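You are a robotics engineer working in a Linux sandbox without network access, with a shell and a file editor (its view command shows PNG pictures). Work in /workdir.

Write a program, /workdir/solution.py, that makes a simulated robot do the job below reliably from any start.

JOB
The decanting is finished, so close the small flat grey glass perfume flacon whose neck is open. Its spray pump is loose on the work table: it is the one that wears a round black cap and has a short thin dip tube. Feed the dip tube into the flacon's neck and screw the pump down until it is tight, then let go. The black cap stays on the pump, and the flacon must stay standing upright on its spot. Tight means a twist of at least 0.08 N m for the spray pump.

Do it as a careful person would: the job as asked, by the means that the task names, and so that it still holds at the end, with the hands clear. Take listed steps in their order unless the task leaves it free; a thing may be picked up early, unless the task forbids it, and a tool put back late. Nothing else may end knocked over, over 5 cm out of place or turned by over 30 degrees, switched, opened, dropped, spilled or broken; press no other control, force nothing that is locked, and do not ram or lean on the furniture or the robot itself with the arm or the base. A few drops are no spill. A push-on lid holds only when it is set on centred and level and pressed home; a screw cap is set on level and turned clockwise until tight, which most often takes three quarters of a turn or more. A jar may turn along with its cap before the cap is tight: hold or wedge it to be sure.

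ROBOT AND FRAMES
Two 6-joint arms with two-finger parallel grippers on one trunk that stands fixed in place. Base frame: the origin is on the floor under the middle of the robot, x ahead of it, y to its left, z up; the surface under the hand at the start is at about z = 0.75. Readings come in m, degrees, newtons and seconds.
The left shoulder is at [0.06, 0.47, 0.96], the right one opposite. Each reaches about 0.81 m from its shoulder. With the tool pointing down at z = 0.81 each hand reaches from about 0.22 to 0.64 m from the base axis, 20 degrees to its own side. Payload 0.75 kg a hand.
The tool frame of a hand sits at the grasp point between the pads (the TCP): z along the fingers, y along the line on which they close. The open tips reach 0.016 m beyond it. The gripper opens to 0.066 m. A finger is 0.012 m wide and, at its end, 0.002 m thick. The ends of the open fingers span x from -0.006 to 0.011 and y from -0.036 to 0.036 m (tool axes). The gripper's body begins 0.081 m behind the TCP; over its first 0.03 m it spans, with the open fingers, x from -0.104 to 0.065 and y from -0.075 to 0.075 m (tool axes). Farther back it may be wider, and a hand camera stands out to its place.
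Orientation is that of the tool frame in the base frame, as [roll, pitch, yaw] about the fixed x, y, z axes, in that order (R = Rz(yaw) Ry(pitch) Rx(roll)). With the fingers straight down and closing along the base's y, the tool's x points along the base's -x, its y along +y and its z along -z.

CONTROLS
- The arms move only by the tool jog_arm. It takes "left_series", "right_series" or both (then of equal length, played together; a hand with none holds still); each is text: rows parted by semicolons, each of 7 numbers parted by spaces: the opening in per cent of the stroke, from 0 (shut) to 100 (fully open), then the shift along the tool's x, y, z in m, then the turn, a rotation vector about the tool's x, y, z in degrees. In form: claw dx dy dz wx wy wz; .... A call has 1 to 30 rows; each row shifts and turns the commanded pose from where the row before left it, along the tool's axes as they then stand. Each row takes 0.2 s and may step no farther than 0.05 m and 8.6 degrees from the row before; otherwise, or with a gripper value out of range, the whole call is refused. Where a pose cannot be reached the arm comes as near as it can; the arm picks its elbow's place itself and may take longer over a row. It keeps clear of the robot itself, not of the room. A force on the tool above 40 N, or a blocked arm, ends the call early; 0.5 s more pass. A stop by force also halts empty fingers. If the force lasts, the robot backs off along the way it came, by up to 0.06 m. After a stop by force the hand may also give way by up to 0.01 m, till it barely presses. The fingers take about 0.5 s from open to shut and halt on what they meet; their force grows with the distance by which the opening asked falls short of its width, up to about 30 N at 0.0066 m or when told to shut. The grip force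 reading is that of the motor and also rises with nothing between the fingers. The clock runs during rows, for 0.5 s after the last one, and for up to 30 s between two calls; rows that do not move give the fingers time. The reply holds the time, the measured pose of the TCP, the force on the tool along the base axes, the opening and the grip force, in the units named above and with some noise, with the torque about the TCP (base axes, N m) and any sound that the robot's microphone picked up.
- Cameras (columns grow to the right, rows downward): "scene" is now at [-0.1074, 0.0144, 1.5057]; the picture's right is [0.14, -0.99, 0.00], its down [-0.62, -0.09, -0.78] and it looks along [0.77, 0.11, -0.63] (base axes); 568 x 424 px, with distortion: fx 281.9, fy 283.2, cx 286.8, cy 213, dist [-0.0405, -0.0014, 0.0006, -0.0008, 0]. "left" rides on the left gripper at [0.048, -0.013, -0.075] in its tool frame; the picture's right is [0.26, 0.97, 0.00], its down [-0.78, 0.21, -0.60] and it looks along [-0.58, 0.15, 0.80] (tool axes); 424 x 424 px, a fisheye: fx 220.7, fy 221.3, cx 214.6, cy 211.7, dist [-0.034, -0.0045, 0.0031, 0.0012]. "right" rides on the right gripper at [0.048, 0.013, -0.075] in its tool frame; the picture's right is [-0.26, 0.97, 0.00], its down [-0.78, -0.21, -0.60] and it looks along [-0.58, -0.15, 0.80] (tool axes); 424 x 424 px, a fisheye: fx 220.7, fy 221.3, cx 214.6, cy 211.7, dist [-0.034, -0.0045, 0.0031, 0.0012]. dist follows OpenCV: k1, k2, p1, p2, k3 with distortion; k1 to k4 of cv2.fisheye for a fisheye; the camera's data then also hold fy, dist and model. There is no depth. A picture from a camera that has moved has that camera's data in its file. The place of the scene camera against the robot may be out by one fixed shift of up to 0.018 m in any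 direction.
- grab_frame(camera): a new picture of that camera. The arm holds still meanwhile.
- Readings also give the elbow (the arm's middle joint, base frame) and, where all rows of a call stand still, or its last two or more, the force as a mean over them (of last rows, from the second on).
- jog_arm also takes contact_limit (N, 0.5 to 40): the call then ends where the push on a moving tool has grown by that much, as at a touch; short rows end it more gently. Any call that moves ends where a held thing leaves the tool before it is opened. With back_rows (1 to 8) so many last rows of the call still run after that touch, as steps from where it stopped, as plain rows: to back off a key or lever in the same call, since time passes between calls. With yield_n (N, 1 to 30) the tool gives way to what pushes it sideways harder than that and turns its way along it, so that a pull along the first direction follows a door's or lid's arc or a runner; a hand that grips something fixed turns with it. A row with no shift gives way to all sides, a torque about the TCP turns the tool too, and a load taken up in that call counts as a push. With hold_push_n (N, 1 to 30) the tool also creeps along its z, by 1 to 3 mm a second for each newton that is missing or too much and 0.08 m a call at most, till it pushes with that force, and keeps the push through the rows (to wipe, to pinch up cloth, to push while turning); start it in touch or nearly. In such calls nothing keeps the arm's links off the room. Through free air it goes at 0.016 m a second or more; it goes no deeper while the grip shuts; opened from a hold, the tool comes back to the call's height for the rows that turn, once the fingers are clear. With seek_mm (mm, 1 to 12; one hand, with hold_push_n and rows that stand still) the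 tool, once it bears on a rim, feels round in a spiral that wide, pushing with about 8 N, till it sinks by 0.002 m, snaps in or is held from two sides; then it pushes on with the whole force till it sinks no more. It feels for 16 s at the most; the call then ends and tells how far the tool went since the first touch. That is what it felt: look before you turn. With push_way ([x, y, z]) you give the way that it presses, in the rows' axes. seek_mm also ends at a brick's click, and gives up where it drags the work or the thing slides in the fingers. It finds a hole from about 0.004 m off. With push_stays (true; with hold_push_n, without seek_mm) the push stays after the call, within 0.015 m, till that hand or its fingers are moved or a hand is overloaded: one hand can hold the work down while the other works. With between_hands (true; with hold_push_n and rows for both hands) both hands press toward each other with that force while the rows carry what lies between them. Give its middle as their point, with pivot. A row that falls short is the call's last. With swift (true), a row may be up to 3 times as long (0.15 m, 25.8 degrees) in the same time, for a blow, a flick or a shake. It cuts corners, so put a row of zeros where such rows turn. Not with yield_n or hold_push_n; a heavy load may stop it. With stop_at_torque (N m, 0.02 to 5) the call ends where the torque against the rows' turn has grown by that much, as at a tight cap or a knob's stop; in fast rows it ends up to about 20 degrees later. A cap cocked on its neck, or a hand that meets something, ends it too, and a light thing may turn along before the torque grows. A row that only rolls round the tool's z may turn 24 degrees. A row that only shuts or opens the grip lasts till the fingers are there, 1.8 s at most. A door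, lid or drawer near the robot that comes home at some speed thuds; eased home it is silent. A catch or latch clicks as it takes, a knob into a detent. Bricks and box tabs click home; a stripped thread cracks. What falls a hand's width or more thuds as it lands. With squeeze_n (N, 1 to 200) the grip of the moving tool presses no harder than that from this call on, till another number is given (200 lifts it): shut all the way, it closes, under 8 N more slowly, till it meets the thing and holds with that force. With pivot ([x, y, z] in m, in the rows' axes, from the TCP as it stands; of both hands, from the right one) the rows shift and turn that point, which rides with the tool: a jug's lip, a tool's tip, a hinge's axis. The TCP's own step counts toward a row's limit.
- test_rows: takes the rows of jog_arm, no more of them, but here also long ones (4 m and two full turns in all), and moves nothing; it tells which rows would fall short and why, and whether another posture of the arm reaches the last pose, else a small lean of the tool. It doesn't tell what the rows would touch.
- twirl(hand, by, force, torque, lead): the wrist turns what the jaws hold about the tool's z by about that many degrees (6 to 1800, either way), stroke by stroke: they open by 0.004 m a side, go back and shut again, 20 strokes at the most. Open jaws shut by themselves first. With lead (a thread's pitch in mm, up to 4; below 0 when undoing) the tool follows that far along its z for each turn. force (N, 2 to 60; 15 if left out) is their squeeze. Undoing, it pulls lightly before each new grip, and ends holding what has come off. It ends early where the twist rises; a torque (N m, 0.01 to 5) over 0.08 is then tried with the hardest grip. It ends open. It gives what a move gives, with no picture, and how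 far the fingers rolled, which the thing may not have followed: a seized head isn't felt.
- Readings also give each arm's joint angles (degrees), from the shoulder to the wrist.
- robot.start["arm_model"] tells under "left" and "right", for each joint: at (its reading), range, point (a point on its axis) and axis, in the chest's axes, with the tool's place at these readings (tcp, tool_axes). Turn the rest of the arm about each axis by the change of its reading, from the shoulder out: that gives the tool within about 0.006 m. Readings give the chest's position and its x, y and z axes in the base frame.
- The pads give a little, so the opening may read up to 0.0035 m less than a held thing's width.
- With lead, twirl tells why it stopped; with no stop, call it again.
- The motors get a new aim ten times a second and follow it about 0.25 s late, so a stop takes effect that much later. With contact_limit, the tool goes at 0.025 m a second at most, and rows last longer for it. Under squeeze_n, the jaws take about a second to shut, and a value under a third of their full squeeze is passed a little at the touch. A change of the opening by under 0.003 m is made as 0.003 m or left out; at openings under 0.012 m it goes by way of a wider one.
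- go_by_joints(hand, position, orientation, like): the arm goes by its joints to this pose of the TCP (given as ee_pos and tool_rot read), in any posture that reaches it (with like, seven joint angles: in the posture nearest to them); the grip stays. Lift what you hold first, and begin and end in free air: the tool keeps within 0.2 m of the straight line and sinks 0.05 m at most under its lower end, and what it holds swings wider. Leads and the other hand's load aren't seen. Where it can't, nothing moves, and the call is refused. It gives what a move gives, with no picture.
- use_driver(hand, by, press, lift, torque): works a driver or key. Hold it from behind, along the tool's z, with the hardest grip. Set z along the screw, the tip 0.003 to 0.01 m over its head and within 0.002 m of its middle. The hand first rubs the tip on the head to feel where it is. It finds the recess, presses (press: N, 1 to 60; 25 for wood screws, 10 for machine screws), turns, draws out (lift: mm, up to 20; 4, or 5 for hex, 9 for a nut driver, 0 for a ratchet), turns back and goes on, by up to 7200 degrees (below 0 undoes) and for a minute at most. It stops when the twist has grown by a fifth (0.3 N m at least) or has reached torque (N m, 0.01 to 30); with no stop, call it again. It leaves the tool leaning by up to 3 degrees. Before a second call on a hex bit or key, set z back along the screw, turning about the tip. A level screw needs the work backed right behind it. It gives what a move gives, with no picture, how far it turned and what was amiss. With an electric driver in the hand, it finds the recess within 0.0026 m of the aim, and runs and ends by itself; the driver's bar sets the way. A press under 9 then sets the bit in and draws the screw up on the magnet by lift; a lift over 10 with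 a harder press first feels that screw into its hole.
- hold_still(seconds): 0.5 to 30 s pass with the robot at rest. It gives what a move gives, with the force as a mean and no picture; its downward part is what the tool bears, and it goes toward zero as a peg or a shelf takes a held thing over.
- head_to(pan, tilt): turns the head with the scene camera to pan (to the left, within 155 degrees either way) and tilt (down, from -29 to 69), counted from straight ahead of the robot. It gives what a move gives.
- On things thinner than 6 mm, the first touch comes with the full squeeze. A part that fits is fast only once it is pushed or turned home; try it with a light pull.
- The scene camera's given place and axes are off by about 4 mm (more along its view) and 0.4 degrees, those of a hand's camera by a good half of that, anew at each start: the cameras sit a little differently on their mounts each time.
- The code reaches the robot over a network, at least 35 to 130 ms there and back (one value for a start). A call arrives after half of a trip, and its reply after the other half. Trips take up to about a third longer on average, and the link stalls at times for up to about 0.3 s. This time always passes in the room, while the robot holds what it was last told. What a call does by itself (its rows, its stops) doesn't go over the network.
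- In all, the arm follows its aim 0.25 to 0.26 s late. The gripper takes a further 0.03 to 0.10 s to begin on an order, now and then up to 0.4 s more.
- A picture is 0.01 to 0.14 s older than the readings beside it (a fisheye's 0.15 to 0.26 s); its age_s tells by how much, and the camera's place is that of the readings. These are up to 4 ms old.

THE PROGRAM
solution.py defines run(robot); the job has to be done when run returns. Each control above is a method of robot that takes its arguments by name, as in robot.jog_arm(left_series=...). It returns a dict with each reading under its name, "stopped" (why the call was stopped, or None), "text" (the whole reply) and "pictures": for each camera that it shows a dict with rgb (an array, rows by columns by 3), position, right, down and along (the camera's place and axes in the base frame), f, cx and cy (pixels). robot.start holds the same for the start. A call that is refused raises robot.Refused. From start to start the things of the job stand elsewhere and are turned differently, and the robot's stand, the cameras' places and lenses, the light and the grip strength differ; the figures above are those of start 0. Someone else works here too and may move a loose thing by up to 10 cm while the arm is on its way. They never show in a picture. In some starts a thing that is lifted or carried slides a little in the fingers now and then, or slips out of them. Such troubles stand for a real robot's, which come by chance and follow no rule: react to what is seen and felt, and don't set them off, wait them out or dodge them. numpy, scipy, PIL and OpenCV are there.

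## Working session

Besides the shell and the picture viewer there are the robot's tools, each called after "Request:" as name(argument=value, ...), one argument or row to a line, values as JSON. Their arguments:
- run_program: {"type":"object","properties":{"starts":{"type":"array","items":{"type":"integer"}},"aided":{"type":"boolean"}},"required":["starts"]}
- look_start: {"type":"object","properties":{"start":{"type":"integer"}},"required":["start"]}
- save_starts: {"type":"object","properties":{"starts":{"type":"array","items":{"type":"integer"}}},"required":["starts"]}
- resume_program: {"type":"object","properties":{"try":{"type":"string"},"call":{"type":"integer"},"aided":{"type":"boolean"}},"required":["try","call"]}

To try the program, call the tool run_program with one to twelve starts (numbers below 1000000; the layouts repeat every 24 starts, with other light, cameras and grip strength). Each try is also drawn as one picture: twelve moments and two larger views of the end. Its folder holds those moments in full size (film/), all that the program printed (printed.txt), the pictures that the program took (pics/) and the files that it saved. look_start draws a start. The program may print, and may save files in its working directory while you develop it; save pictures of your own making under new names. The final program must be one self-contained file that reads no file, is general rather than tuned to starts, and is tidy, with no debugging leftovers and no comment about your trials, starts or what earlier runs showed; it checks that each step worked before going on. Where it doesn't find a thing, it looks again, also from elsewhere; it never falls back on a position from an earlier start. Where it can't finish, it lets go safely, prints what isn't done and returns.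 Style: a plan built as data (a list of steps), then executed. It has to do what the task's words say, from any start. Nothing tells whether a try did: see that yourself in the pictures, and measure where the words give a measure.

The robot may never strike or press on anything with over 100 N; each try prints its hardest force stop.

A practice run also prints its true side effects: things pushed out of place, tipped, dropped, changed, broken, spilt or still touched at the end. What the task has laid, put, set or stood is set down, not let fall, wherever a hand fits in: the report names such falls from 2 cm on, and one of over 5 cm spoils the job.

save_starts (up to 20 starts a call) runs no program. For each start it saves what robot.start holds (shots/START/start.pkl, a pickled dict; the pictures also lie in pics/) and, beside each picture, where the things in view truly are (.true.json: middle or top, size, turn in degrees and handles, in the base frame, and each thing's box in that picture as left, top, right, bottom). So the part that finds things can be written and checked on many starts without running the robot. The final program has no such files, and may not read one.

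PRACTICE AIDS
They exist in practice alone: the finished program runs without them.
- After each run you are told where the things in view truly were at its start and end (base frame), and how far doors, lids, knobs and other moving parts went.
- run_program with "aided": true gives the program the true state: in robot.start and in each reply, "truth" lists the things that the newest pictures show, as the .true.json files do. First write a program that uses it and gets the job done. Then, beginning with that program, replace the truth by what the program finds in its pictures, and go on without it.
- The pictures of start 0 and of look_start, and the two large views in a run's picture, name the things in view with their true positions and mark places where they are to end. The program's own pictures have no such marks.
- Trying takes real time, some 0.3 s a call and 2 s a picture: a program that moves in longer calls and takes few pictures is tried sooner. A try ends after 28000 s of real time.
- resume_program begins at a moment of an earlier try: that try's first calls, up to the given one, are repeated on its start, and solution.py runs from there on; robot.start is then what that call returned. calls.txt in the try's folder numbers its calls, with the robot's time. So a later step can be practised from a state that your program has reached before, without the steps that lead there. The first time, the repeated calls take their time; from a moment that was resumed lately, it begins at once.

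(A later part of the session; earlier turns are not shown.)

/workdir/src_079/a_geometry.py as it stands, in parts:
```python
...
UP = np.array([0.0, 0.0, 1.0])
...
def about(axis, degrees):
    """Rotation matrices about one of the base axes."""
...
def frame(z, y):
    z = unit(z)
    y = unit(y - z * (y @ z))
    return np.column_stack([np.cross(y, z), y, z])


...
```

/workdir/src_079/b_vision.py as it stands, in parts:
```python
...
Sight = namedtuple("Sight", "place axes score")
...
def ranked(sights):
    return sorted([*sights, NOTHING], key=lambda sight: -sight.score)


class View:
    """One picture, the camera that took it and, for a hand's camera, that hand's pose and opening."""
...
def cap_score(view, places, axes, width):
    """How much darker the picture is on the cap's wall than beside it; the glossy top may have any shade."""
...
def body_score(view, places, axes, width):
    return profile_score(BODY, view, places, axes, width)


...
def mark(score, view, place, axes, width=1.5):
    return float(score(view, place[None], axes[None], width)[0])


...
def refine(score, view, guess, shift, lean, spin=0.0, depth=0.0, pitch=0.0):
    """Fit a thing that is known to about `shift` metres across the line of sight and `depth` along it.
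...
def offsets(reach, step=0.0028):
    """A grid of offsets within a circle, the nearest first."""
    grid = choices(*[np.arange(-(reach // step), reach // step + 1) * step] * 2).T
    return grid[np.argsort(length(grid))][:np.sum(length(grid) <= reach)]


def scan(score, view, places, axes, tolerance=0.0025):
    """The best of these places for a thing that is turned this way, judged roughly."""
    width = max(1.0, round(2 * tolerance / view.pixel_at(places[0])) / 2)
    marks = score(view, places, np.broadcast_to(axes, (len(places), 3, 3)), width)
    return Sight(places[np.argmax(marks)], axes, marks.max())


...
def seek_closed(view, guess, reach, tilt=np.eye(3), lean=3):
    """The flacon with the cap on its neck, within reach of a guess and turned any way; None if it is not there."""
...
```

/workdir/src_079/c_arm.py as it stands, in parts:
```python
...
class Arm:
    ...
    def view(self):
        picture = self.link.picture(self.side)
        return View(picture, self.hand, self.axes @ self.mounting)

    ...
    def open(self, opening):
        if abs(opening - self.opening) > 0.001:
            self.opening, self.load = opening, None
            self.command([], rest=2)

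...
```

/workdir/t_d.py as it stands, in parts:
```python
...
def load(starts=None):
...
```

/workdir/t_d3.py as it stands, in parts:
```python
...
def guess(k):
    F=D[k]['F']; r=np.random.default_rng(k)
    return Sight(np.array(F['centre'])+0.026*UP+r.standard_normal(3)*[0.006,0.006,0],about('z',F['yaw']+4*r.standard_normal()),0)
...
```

View /workdir/m2.png

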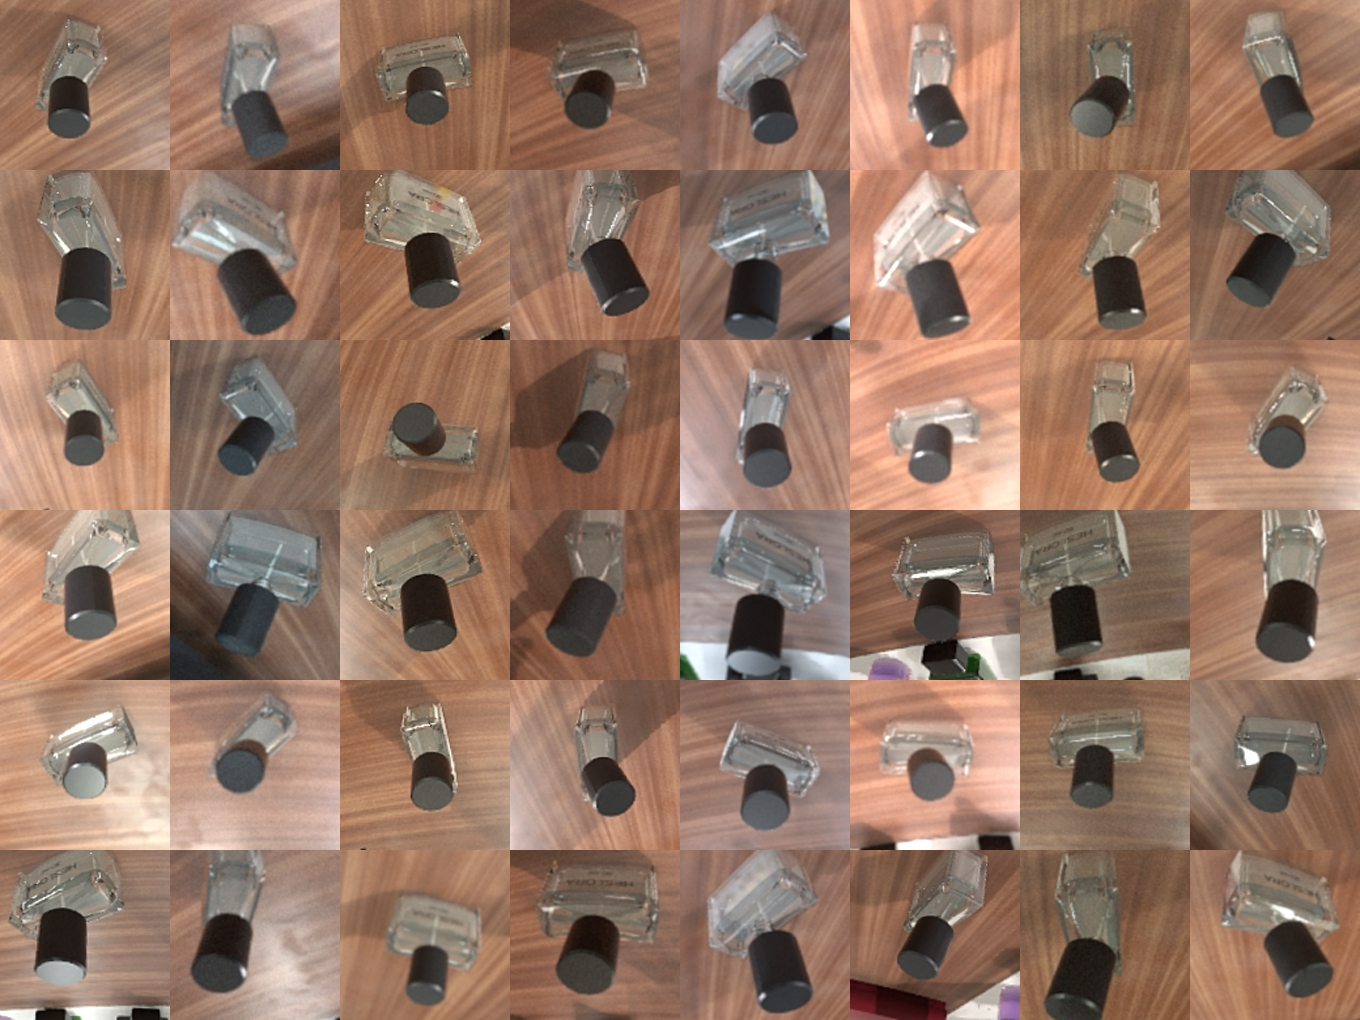

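```bash
cd /workdir; cat > t_p1.py <<'EOF'
import pickle,glob,sys,time,os
from t_rep import *
from multiprocessing import Pool
def perch(lean, toward, rise):
    axes = about("z", toward) @ about("y", 180 + lean)
    return Sight(-0.007 * UP - rise * axes[:, 2], axes, lean)
PERCHES = [perch(0, 0, 0.016), perch(0, 0, 0.029)] + [perch(lean, toward, rise) for toward in range(0, 360, 30) for lean, rise in ((15, 0.020), (14, 0.0295), (28, 0.030))]
def perched_score(view, places, axes, width, perch):
    return body_score(view, places, axes, width) + cap_score(view, places + perch.place, np.broadcast_to(perch.axes, axes.shape), width)
def seek_perch(view, guess, reach):
    places = guess.place + offsets(reach, 0.002) @ frame(guess.place - view.eye, UP).T[:2]
    starts = []
    for perch in PERCHES:
        cap = scan(cap_score, view, places + perch.place, perch.axes, 0.0015)
        starts.append((cap.score, cap.place - perch.place, perch))
    found = []
    for s, place, perch in sorted(starts, key=lambda s: -s[0])[:14]:
        body = ranked(scan(body_score, view, place[None], axes) for axes in about("z", range(0, 180, 10)))[0]
        found.append((body._replace(score=body.score + s), perch))
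    out = [(refine(partial(perched_score, perch=perch), view, start, 0.002, 1.5, spin=4, depth=0.005, pitch=1.5), perch) for start, perch in sorted(found, key=lambda f: -f[0].score)[:6]]
    return sorted(out, key=lambda f: -f[0].score)
def one(s):
    LOG,PICS=pickle.load(open(f'runs/080_start{s}/log.pkl','rb')); out=[]
    for l in LOG:
        if l['op']!='look': continue
        p=PICS[l['n']]; T=p['truth']; v=View(p,p['hand']); t=time.time()
        r=seek_perch(v,Sight(*l['flacon']),0.03); t=time.time()-t; f,pe=r[0]
        d=(T['C'][0]-T['F'][0]-[0,0,0.026])*1e3; seat=[x[0].score for x in r if x[1] is PERCHES[0]]
        c=seek_closed(v,Sight(*l['flacon']),0.03)
        out.append('%2d true %s found %s err %s score %.2f body %.2f next %.2f %s seated %s closed %s %.1fs'%(s,d,pe.place*1e3,pe.place*1e3-d,f.score,mark(body_score,v,f.place,f.axes),r[1][0].score,r[1][1].place*1e3,np.round(seat,2),c and round(c.score,2),t))
    return out
if __name__=='__main__':
    np.set_printoptions(precision=0,suppress=True,linewidth=200,formatter={'float':lambda x:'%3.0f'%x if abs(x)>1.6 or abs(x)<0.4 or x==round(x) else '%.2f'%x})
    with Pool(2) as p:
        for o in p.map(one,(1,2,5,8,10,13,14,21),1): print('\n'.join(o))
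EOF
export OMP_NUM_THREADS=1; time python t_p1.py
```

```text
 1 true [  0   0   9] found [ -0  -0   9] err [ -0  -0  -0] score 1.42 body 0.62 next 1.28 [ -3   4  12] seated [1.42] closed 1.47 1.6s
 1 true [  0   0   9] found [ -0  -0   9] err [ -0  -0  -0] score 1.45 body 0.64 next 1.27 [  0   5  12] seated [1.45] closed 1.45 1.2s
 1 true [  0   0   9] found [ -0  -0   9] err [ -0  -0  -0] score 1.29 body 0.58 next 1.17 [ -3   4  12] seated [1.29] closed 1.34 1.3s
 1 true [  0   0   9] found [ -0  -0   9] err [ -0  -0  -0] score 1.30 body 0.55 next 1.24 [ -4   3  12] seated [1.30] closed 1.34 1.3s
 1 true [  0   0   9] found [ -0  -0   9] err [ -0  -0  -0] score 1.16 body 0.54 next 1.02 [ -0  -0  22] seated [1.16] closed 1.21 1.2s
 1 true [  0   0   9] found [  5  -0  12] err [  5  -0   3] score 1.20 body 0.41 next 1.16 [ -4   3  12] seated [] closed 1.41 1.1s
 2 true [ -5 -1.00  12] found [ -4  -3  12] err [0.52 -1.59   0] score 1.21 body 0.55 next 1.17 [ -5   0  12] seated [] closed 1.04 1.6s
 2 true [ -5 -1.00  12] found [ -5   0  12] err [ -0 1.00   0] score 1.25 body 0.51 next 1.21 [ -4  -3  12] seated [] closed 0.93 1.2s
 2 true [ -5 -1.00  12] found [ -5   0  12] err [ -0 1.00   0] score 1.41 body 0.67 next 1.35 [ -4  -3  12] seated [] closed 1.12 1.3s
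 2 true [ -5 -1.00  12] found [ -5   0  12] err [ -0 1.00   0] score 1.35 body 0.62 next 1.17 [ -4   3  12] seated [] closed 1.2 1.2s
 2 true [ -5 -1.00  12] found [ -4  -3  12] err [0.52 -1.59   0] score 1.02 body 0.48 next 0.97 [-14   0  19] seated [] closed 1.03 1.2s
 2 true [ -5 -1.00  12] found [ -3  -4  12] err [  2  -3   0] score 1.36 body 0.62 next 1.32 [ -0  -5  12] seated [1.11] closed 1.26 1.1s
 5 true [  0   0   9] found [ -0  -0   9] err [ -0  -0  -0] score 1.33 body 0.63 next 1.11 [  0   5  12] seated [1.33] closed 1.34 1.1s
 5 true [  0   0   9] found [ -0  -0   9] err [ -0  -0  -0] score 1.47 body 0.68 next 1.27 [ -4   3  12] seated [1.47] closed 1.46 1.1s
 5 true [  0   0   9] found [ -0  -0   9] err [ -0  -0  -0] score 1.07 body 0.43 next 0.90 [ -0  -0  22] seated [1.07] closed 1.06 1.3s
 5 true [  0   0   9] found [ -0  -0   9] err [ -0  -0  -0] score 1.41 body 0.54 next 1.27 [  0   5  12] seated [1.41] closed 1.43 1.1s
 5 true [  0   0   9] found [ -0  -0   9] err [ -0  -0  -0] score 1.38 body 0.60 next 1.20 [  4   3  12] seated [1.38] closed 1.39 0.8s
 5 true [  0   0   9] found [ -0  -0   9] err [ -0  -0  -0] score 1.32 body 0.61 next 1.23 [  0   5  12] seated [1.32] closed 1.37 0.7s
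 8 true [ -5 1.00  13] found [ -5   0  12] err [ -0 -1.00 -0.68] score 1.10 body 0.42 next 1.06 [ -4  -3  12] seated [] closed 1.02 1.1s
 8 true [ -5 1.00  13] found [ -4   3  12] err [0.52 1.59 -0.68] score 1.39 body 0.56 next 1.35 [ -5   0  12] seated [1.01] closed 1.08 1.2s
 8 true [ -5 1.00  13] found [ -5   0  12] err [ -0 -1.00 -0.68] score 1.27 body 0.57 next 1.25 [ -4   3  12] seated [] closed 1.18 1.1s
 8 true [ -5 1.00  13] found [ -5   0  12] err [ -0 -1.00 -0.68] score 1.23 body 0.54 next 1.20 [ -4  -3  12] seated [0.93] closed 0.98 1.0s
 8 true [ -5 1.00  13] found [ -5   0  12] err [ -0 -1.00 -0.68] score 1.24 body 0.50 next 1.20 [ -4   3  12] seated [] closed 1.06 0.7s
 8 true [ -5 1.00  13] found [ -5   0  12] err [ -0 -1.00 -0.68] score 1.24 body 0.50 next 1.18 [ -0  -0   9] seated [1.18] closed 1.21 1.4s
10 true [ -2  -3  22] found [ -0  -0  22] err [  2   3   0] score 1.32 body 0.56 next 1.26 [ -4   3  12] seated [] closed 1.1 1.6s
10 true [ -2  -3  22] found [  4  -6  22] err [  6  -3  -0] score 1.42 body 0.73 next 1.40 [ -0  -0  22] seated [] closed 1.07 1.7s
10 true [ -2  -3  22] found [  0   5  12] err [  2   8 -10] score 1.25 body 0.57 next 1.11 [ -3   4  12] seated [1.05] closed 1.23 1.3s
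10 true [ -2  -3  22] found [ -0  -0  22] err [  2   3   0] score 1.46 body 0.62 next 1.31 [  7  -0  22] seated [] closed 1.22 0.9s
10 true [ -2  -3  22] found [ -0  -0   9] err [  2   3 -13] score 1.22 body 0.47 next 1.14 [ -0  -0  22] seated [1.22] closed 1.23 0.8s
10 true [ -2  -3  22] found [ -0  -0  22] err [  2   3   0] score 1.34 body 0.58 next 1.31 [ -4   6  22] seated [] closed 1.17 0.7s
13 true [ -4   3  12] found [ -4   3  12] err [-0.48 -0.41   0] score 1.30 body 0.54 next 1.27 [ -5   0  12] seated [] closed 1.14 1.4s
13 true [ -4   3  12] found [ -4   3  12] err [-0.48 -0.41   0] score 1.42 body 0.66 next 1.38 [ -5   0  12] seated [] closed 1.28 2.2s
13 true [ -4   3  12] found [ -4   3  12] err [-0.48 -0.41   0] score 1.15 body 0.45 next 1.03 [ -3   4  12] seated [0.97] closed 1.03 0.9s
13 true [ -4   3  12] found [ -0  -0   9] err [  4  -3  -3] score 1.27 body 0.57 next 1.26 [ -4   3  12] seated [1.27] closed 1.25 0.8s
13 true [ -4   3  12] found [ -4   3  12] err [-0.48 -0.41   0] score 1.03 body 0.48 next 0.96 [ -3   4  12] seated [] closed 0.93 0.7s
13 true [ -4   3  12] found [ -4   3  12] err [-0.48 -0.41   0] score 1.37 body 0.59 next 1.33 [ -4  -3  12] seated [] closed 1.12 0.8s
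14 true [  5 1.00  13] found [  5  -0  12] err [  0 -1.00 -0.68] score 1.24 body 0.58 next 1.04 [  4   3  12] seated [] closed 0.97 0.8s
14 true [  5 1.00  13] found [  4   3  12] err [-0.52 1.59 -0.68] score 1.31 body 0.49 next 1.31 [  5  -0  12] seated [] closed 1.05 0.8s
14 true [  5 1.00  13] found [  4   3  12] err [-0.52 1.59 -0.68] score 1.39 body 0.58 next 1.33 [  5  -0  12] seated [] closed 1.21 0.8s
14 true [  5 1.00  13] found [  5  -0  12] err [  0 -1.00 -0.68] score 1.42 body 0.58 next 1.24 [  4  -3  12] seated [1.04] closed 1.27 0.8s
14 true [  5 1.00  13] found [  5  -0  12] err [  0 -1.00 -0.68] score 1.31 body 0.58 next 1.27 [  4  -3  12] seated [] closed 1.18 1.1s
14 true [  5 1.00  13] found [  5  -0  12] err [  0 -1.00 -0.68] score 1.37 body 0.60 next 1.35 [  4  -3  12] seated [] closed 1.16 1.0s
21 true [ -5  -2  12] found [ -5   0  12] err [ -0   2   0] score 1.40 body 0.67 next 1.40 [ -4  -3  12] seated [1.20] closed 1.25 0.8s
21 true [ -5  -2  12] found [ -4  -3  12] err [0.52 -0.59   0] score 1.46 body 0.73 next 1.39 [ -5   0  12] seated [] closed 1.16 0.8s
21 true [ -5  -2  12] found [ -4  -3  12] err [0.52 -0.59   0] score 1.05 body 0.43 next 0.93 [ -5   0  12] seated [] closed 0.93 0.8s
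21 true [ -5  -2  12] found [ -4  -3  12] err [0.52 -0.59   0] score 1.36 body 0.59 next 1.33 [ -3  -4  12] seated [] closed 1.16 1.0s
21 true [ -5  -2  12] found [ -4  -3  12] err [0.52 -0.59   0] score 1.35 body 0.61 next 1.31 [ -5   0  12] seated [] closed 1.17 1.0s
21 true [ -5  -2  12] found [ -4  -3  12] err [0.52 -0.59   0] score 1.39 body 0.59 next 1.35 [ -5   0  12] seated [] closed 1.1 0.9s
real	0m47.716s
user	1m25.810s
sys	0m1.905s
```

```bash
cd /workdir && ls && cmp solution.py solution_079.py && wc -l solution.py && cat t_p1.py && cat dev/drop.py && cat build.sh
```

```text
W.pkl
W2.pkl
an1.py
an2.py
an3.py
an4.py
an5.py
an6.py
build.sh
cam.py
cs.pkl
dev
e1.py
e77.py
e78.py
ed.py
fing.pkl
fit0.pkl
fit1.pkl
grips.pkl
lab.pkl
lab2.pkl
lib0.py
m.png
m1.png
m2.png
maps.pkl
mc.pkl
mont.py
pics
runs
sf.pkl
sf3_0.pkl
sf3_1.pkl
sf4.pkl
sf_old_0.pkl
sf_old_1.pkl
sf_seek_open_0.pkl
sf_seek_open_1.pkl
shots
solution.py
solution_070.py
solution_074.py
solution_079.py
src
src_030
src_032
src_047
src_050
src_052
src_058
src_068
src_069
src_070
src_072
src_074
src_076
src_079
start0
t1.py
t_c.py
t_c2.py
t_chart.py
t_cl.py
t_close.py
t_cs.py
t_d.py
t_d1.py
t_d2.py
t_d3.py
t_de.py
t_dn.py
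t_dv.py
t_edge.py
t_f2.py
t_f3.py
t_feas.py
t_finger.py
t_fits.py
t_g.sh
t_gap.py
t_gd.py
t_gd2.py
t_j.py
t_k.py
t_l.py
t_l2.py
t_last.py
t_ld.py
t_m.py
t_m2.py
t_m3.py
t_m4.py
t_maps.py
t_maps2.py
t_maps3.py
t_mask.py
t_mc.py
t_one.py
t_p0.py
t_p1.py
t_pics.py
t_plan.py
t_r.py
t_rep.py
t_rep2.py
t_s.py
t_scene.py
t_search.py
t_seat.py
t_sf.py
t_sf0.py
t_sf2.py
t_sf3.py
t_sf4.py
t_sl.py
t_sl2.py
t_sum.py
t_v.py
t_wood.py
t_yaw.py
t_z.py
tab.py
tools.py
v0.pkl
v1.pkl
v2.pkl
v3.pkl
v4.pkl
1842 solution.py
import pickle,glob,sys,time,os
from t_rep import *
from multiprocessing import Pool
def perch(lean, toward, rise):
    axes = about("z", toward) @ about("y", 180 + lean)
    return Sight(-0.007 * UP - rise * axes[:, 2], axes, lean)
PERCHES = [perch(0, 0, 0.016), perch(0, 0, 0.029)] + [perch(lean, toward, rise) for toward in range(0, 360, 30) for lean, rise in ((15, 0.020), (14, 0.0295), (28, 0.030))]
def perched_score(view, places, axes, width, perch):
    return body_score(view, places, axes, width) + cap_score(view, places + perch.place, np.broadcast_to(perch.axes, axes.shape), width)
def seek_perch(view, guess, reach):
    places = guess.place + offsets(reach, 0.002) @ frame(guess.place - view.eye, UP).T[:2]
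    starts = []
    for perch in PERCHES:
        cap = scan(cap_score, view, places + perch.place, perch.axes, 0.0015)
        starts.append((cap.score, cap.place - perch.place, perch))
    found = []
    for s, place, perch in sorted(starts, key=lambda s: -s[0])[:14]:
        body = ranked(scan(body_score, view, place[None], axes) for axes in about("z", range(0, 180, 10)))[0]
        found.append((body._replace(score=body.score + s), perch))
    out = [(refine(partial(perched_score, perch=perch), view, start, 0.002, 1.5, spin=4, depth=0.005, pitch=1.5), perch) for start, perch in sorted(found, key=lambda f: -f[0].score)[:6]]
    return sorted(out, key=lambda f: -f[0].score)
def one(s):
    LOG,PICS=pickle.load(open(f'runs/080_start{s}/log.pkl','rb')); out=[]
    for l in LOG:
        if l['op']!='look': continue
        p=PICS[l['n']]; T=p['truth']; v=View(p,p['hand']); t=time.time()
        r=seek_perch(v,Sight(*l['flacon']),0.03); t=time.time()-t; f,pe=r[0]
        d=(T['C'][0]-T['F'][0]-[0,0,0.026])*1e3; seat=[x[0].score for x in r if x[1] is PERCHES[0]]
        c=seek_closed(v,Sight(*l['flacon']),0.03)
        out.append('%2d true %s found %s err %s score %.2f body %.2f next %.2f %s seated %s closed %s %.1fs'%(s,d,pe.place*1e3,pe.place*1e3-d,f.score,mark(body_score,v,f.place,f.axes),r[1][0].score,r[1][1].place*1e3,np.round(seat,2),c and round(c.score,2),t))
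    return out
if __name__=='__main__':
    np.set_printoptions(precision=0,suppress=True,linewidth=200,formatter={'float':lambda x:'%3.0f'%x if abs(x)>1.6 or abs(x)<0.4 or x==round(x) else '%.2f'%x})
    with Pool(2) as p:
        for o in p.map(one,(1,2,5,8,10,13,14,21),1): print('\n'.join(o))

# ======== forced release with the tube in the neck
DROP = {'n': 1, 'exit': True}
def _drop(job):
    if not DROP['n']: return
    DROP['n'] -= 1; arm = job.arm
    r = np.random.default_rng(int(1e5 * abs(arm.place.sum())) % 1000)
    arm.move(arm.place + 0.0022 * heading(r.uniform(0, 360)) - r.uniform(0, 0.008) * UP, within=0.001)
    arm.opening = 0.04; arm.load = None; arm.command([], rest=4); job.state = LOST
    print('DROPPED')
    if DROP['exit']:
        job.back_off()
        for k in range(6): job.look_at(job.mouth, (0.16, 0.14)[k % 2], (55, 40)[k % 2]); LOG.append(dict(op='look', n=STATE['n'], flacon=tuple(job.table.flacon)))
        raise SystemExit('looked')
    raise Setback('forced release')
_k = [s.aim for s in PLAN].index('feed the tube into the neck')
PLAN.insert(_k + 1, Step('drop', _drop, {HELD}))
#!/bin/bash
cd /workdir; cat src/*.py > solution.py
for f in "$@"; do cat dev/$f.py >> solution.py; done
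python -c "import ast;ast.parse(open('solution.py').read())" && wc -l solution.py
```

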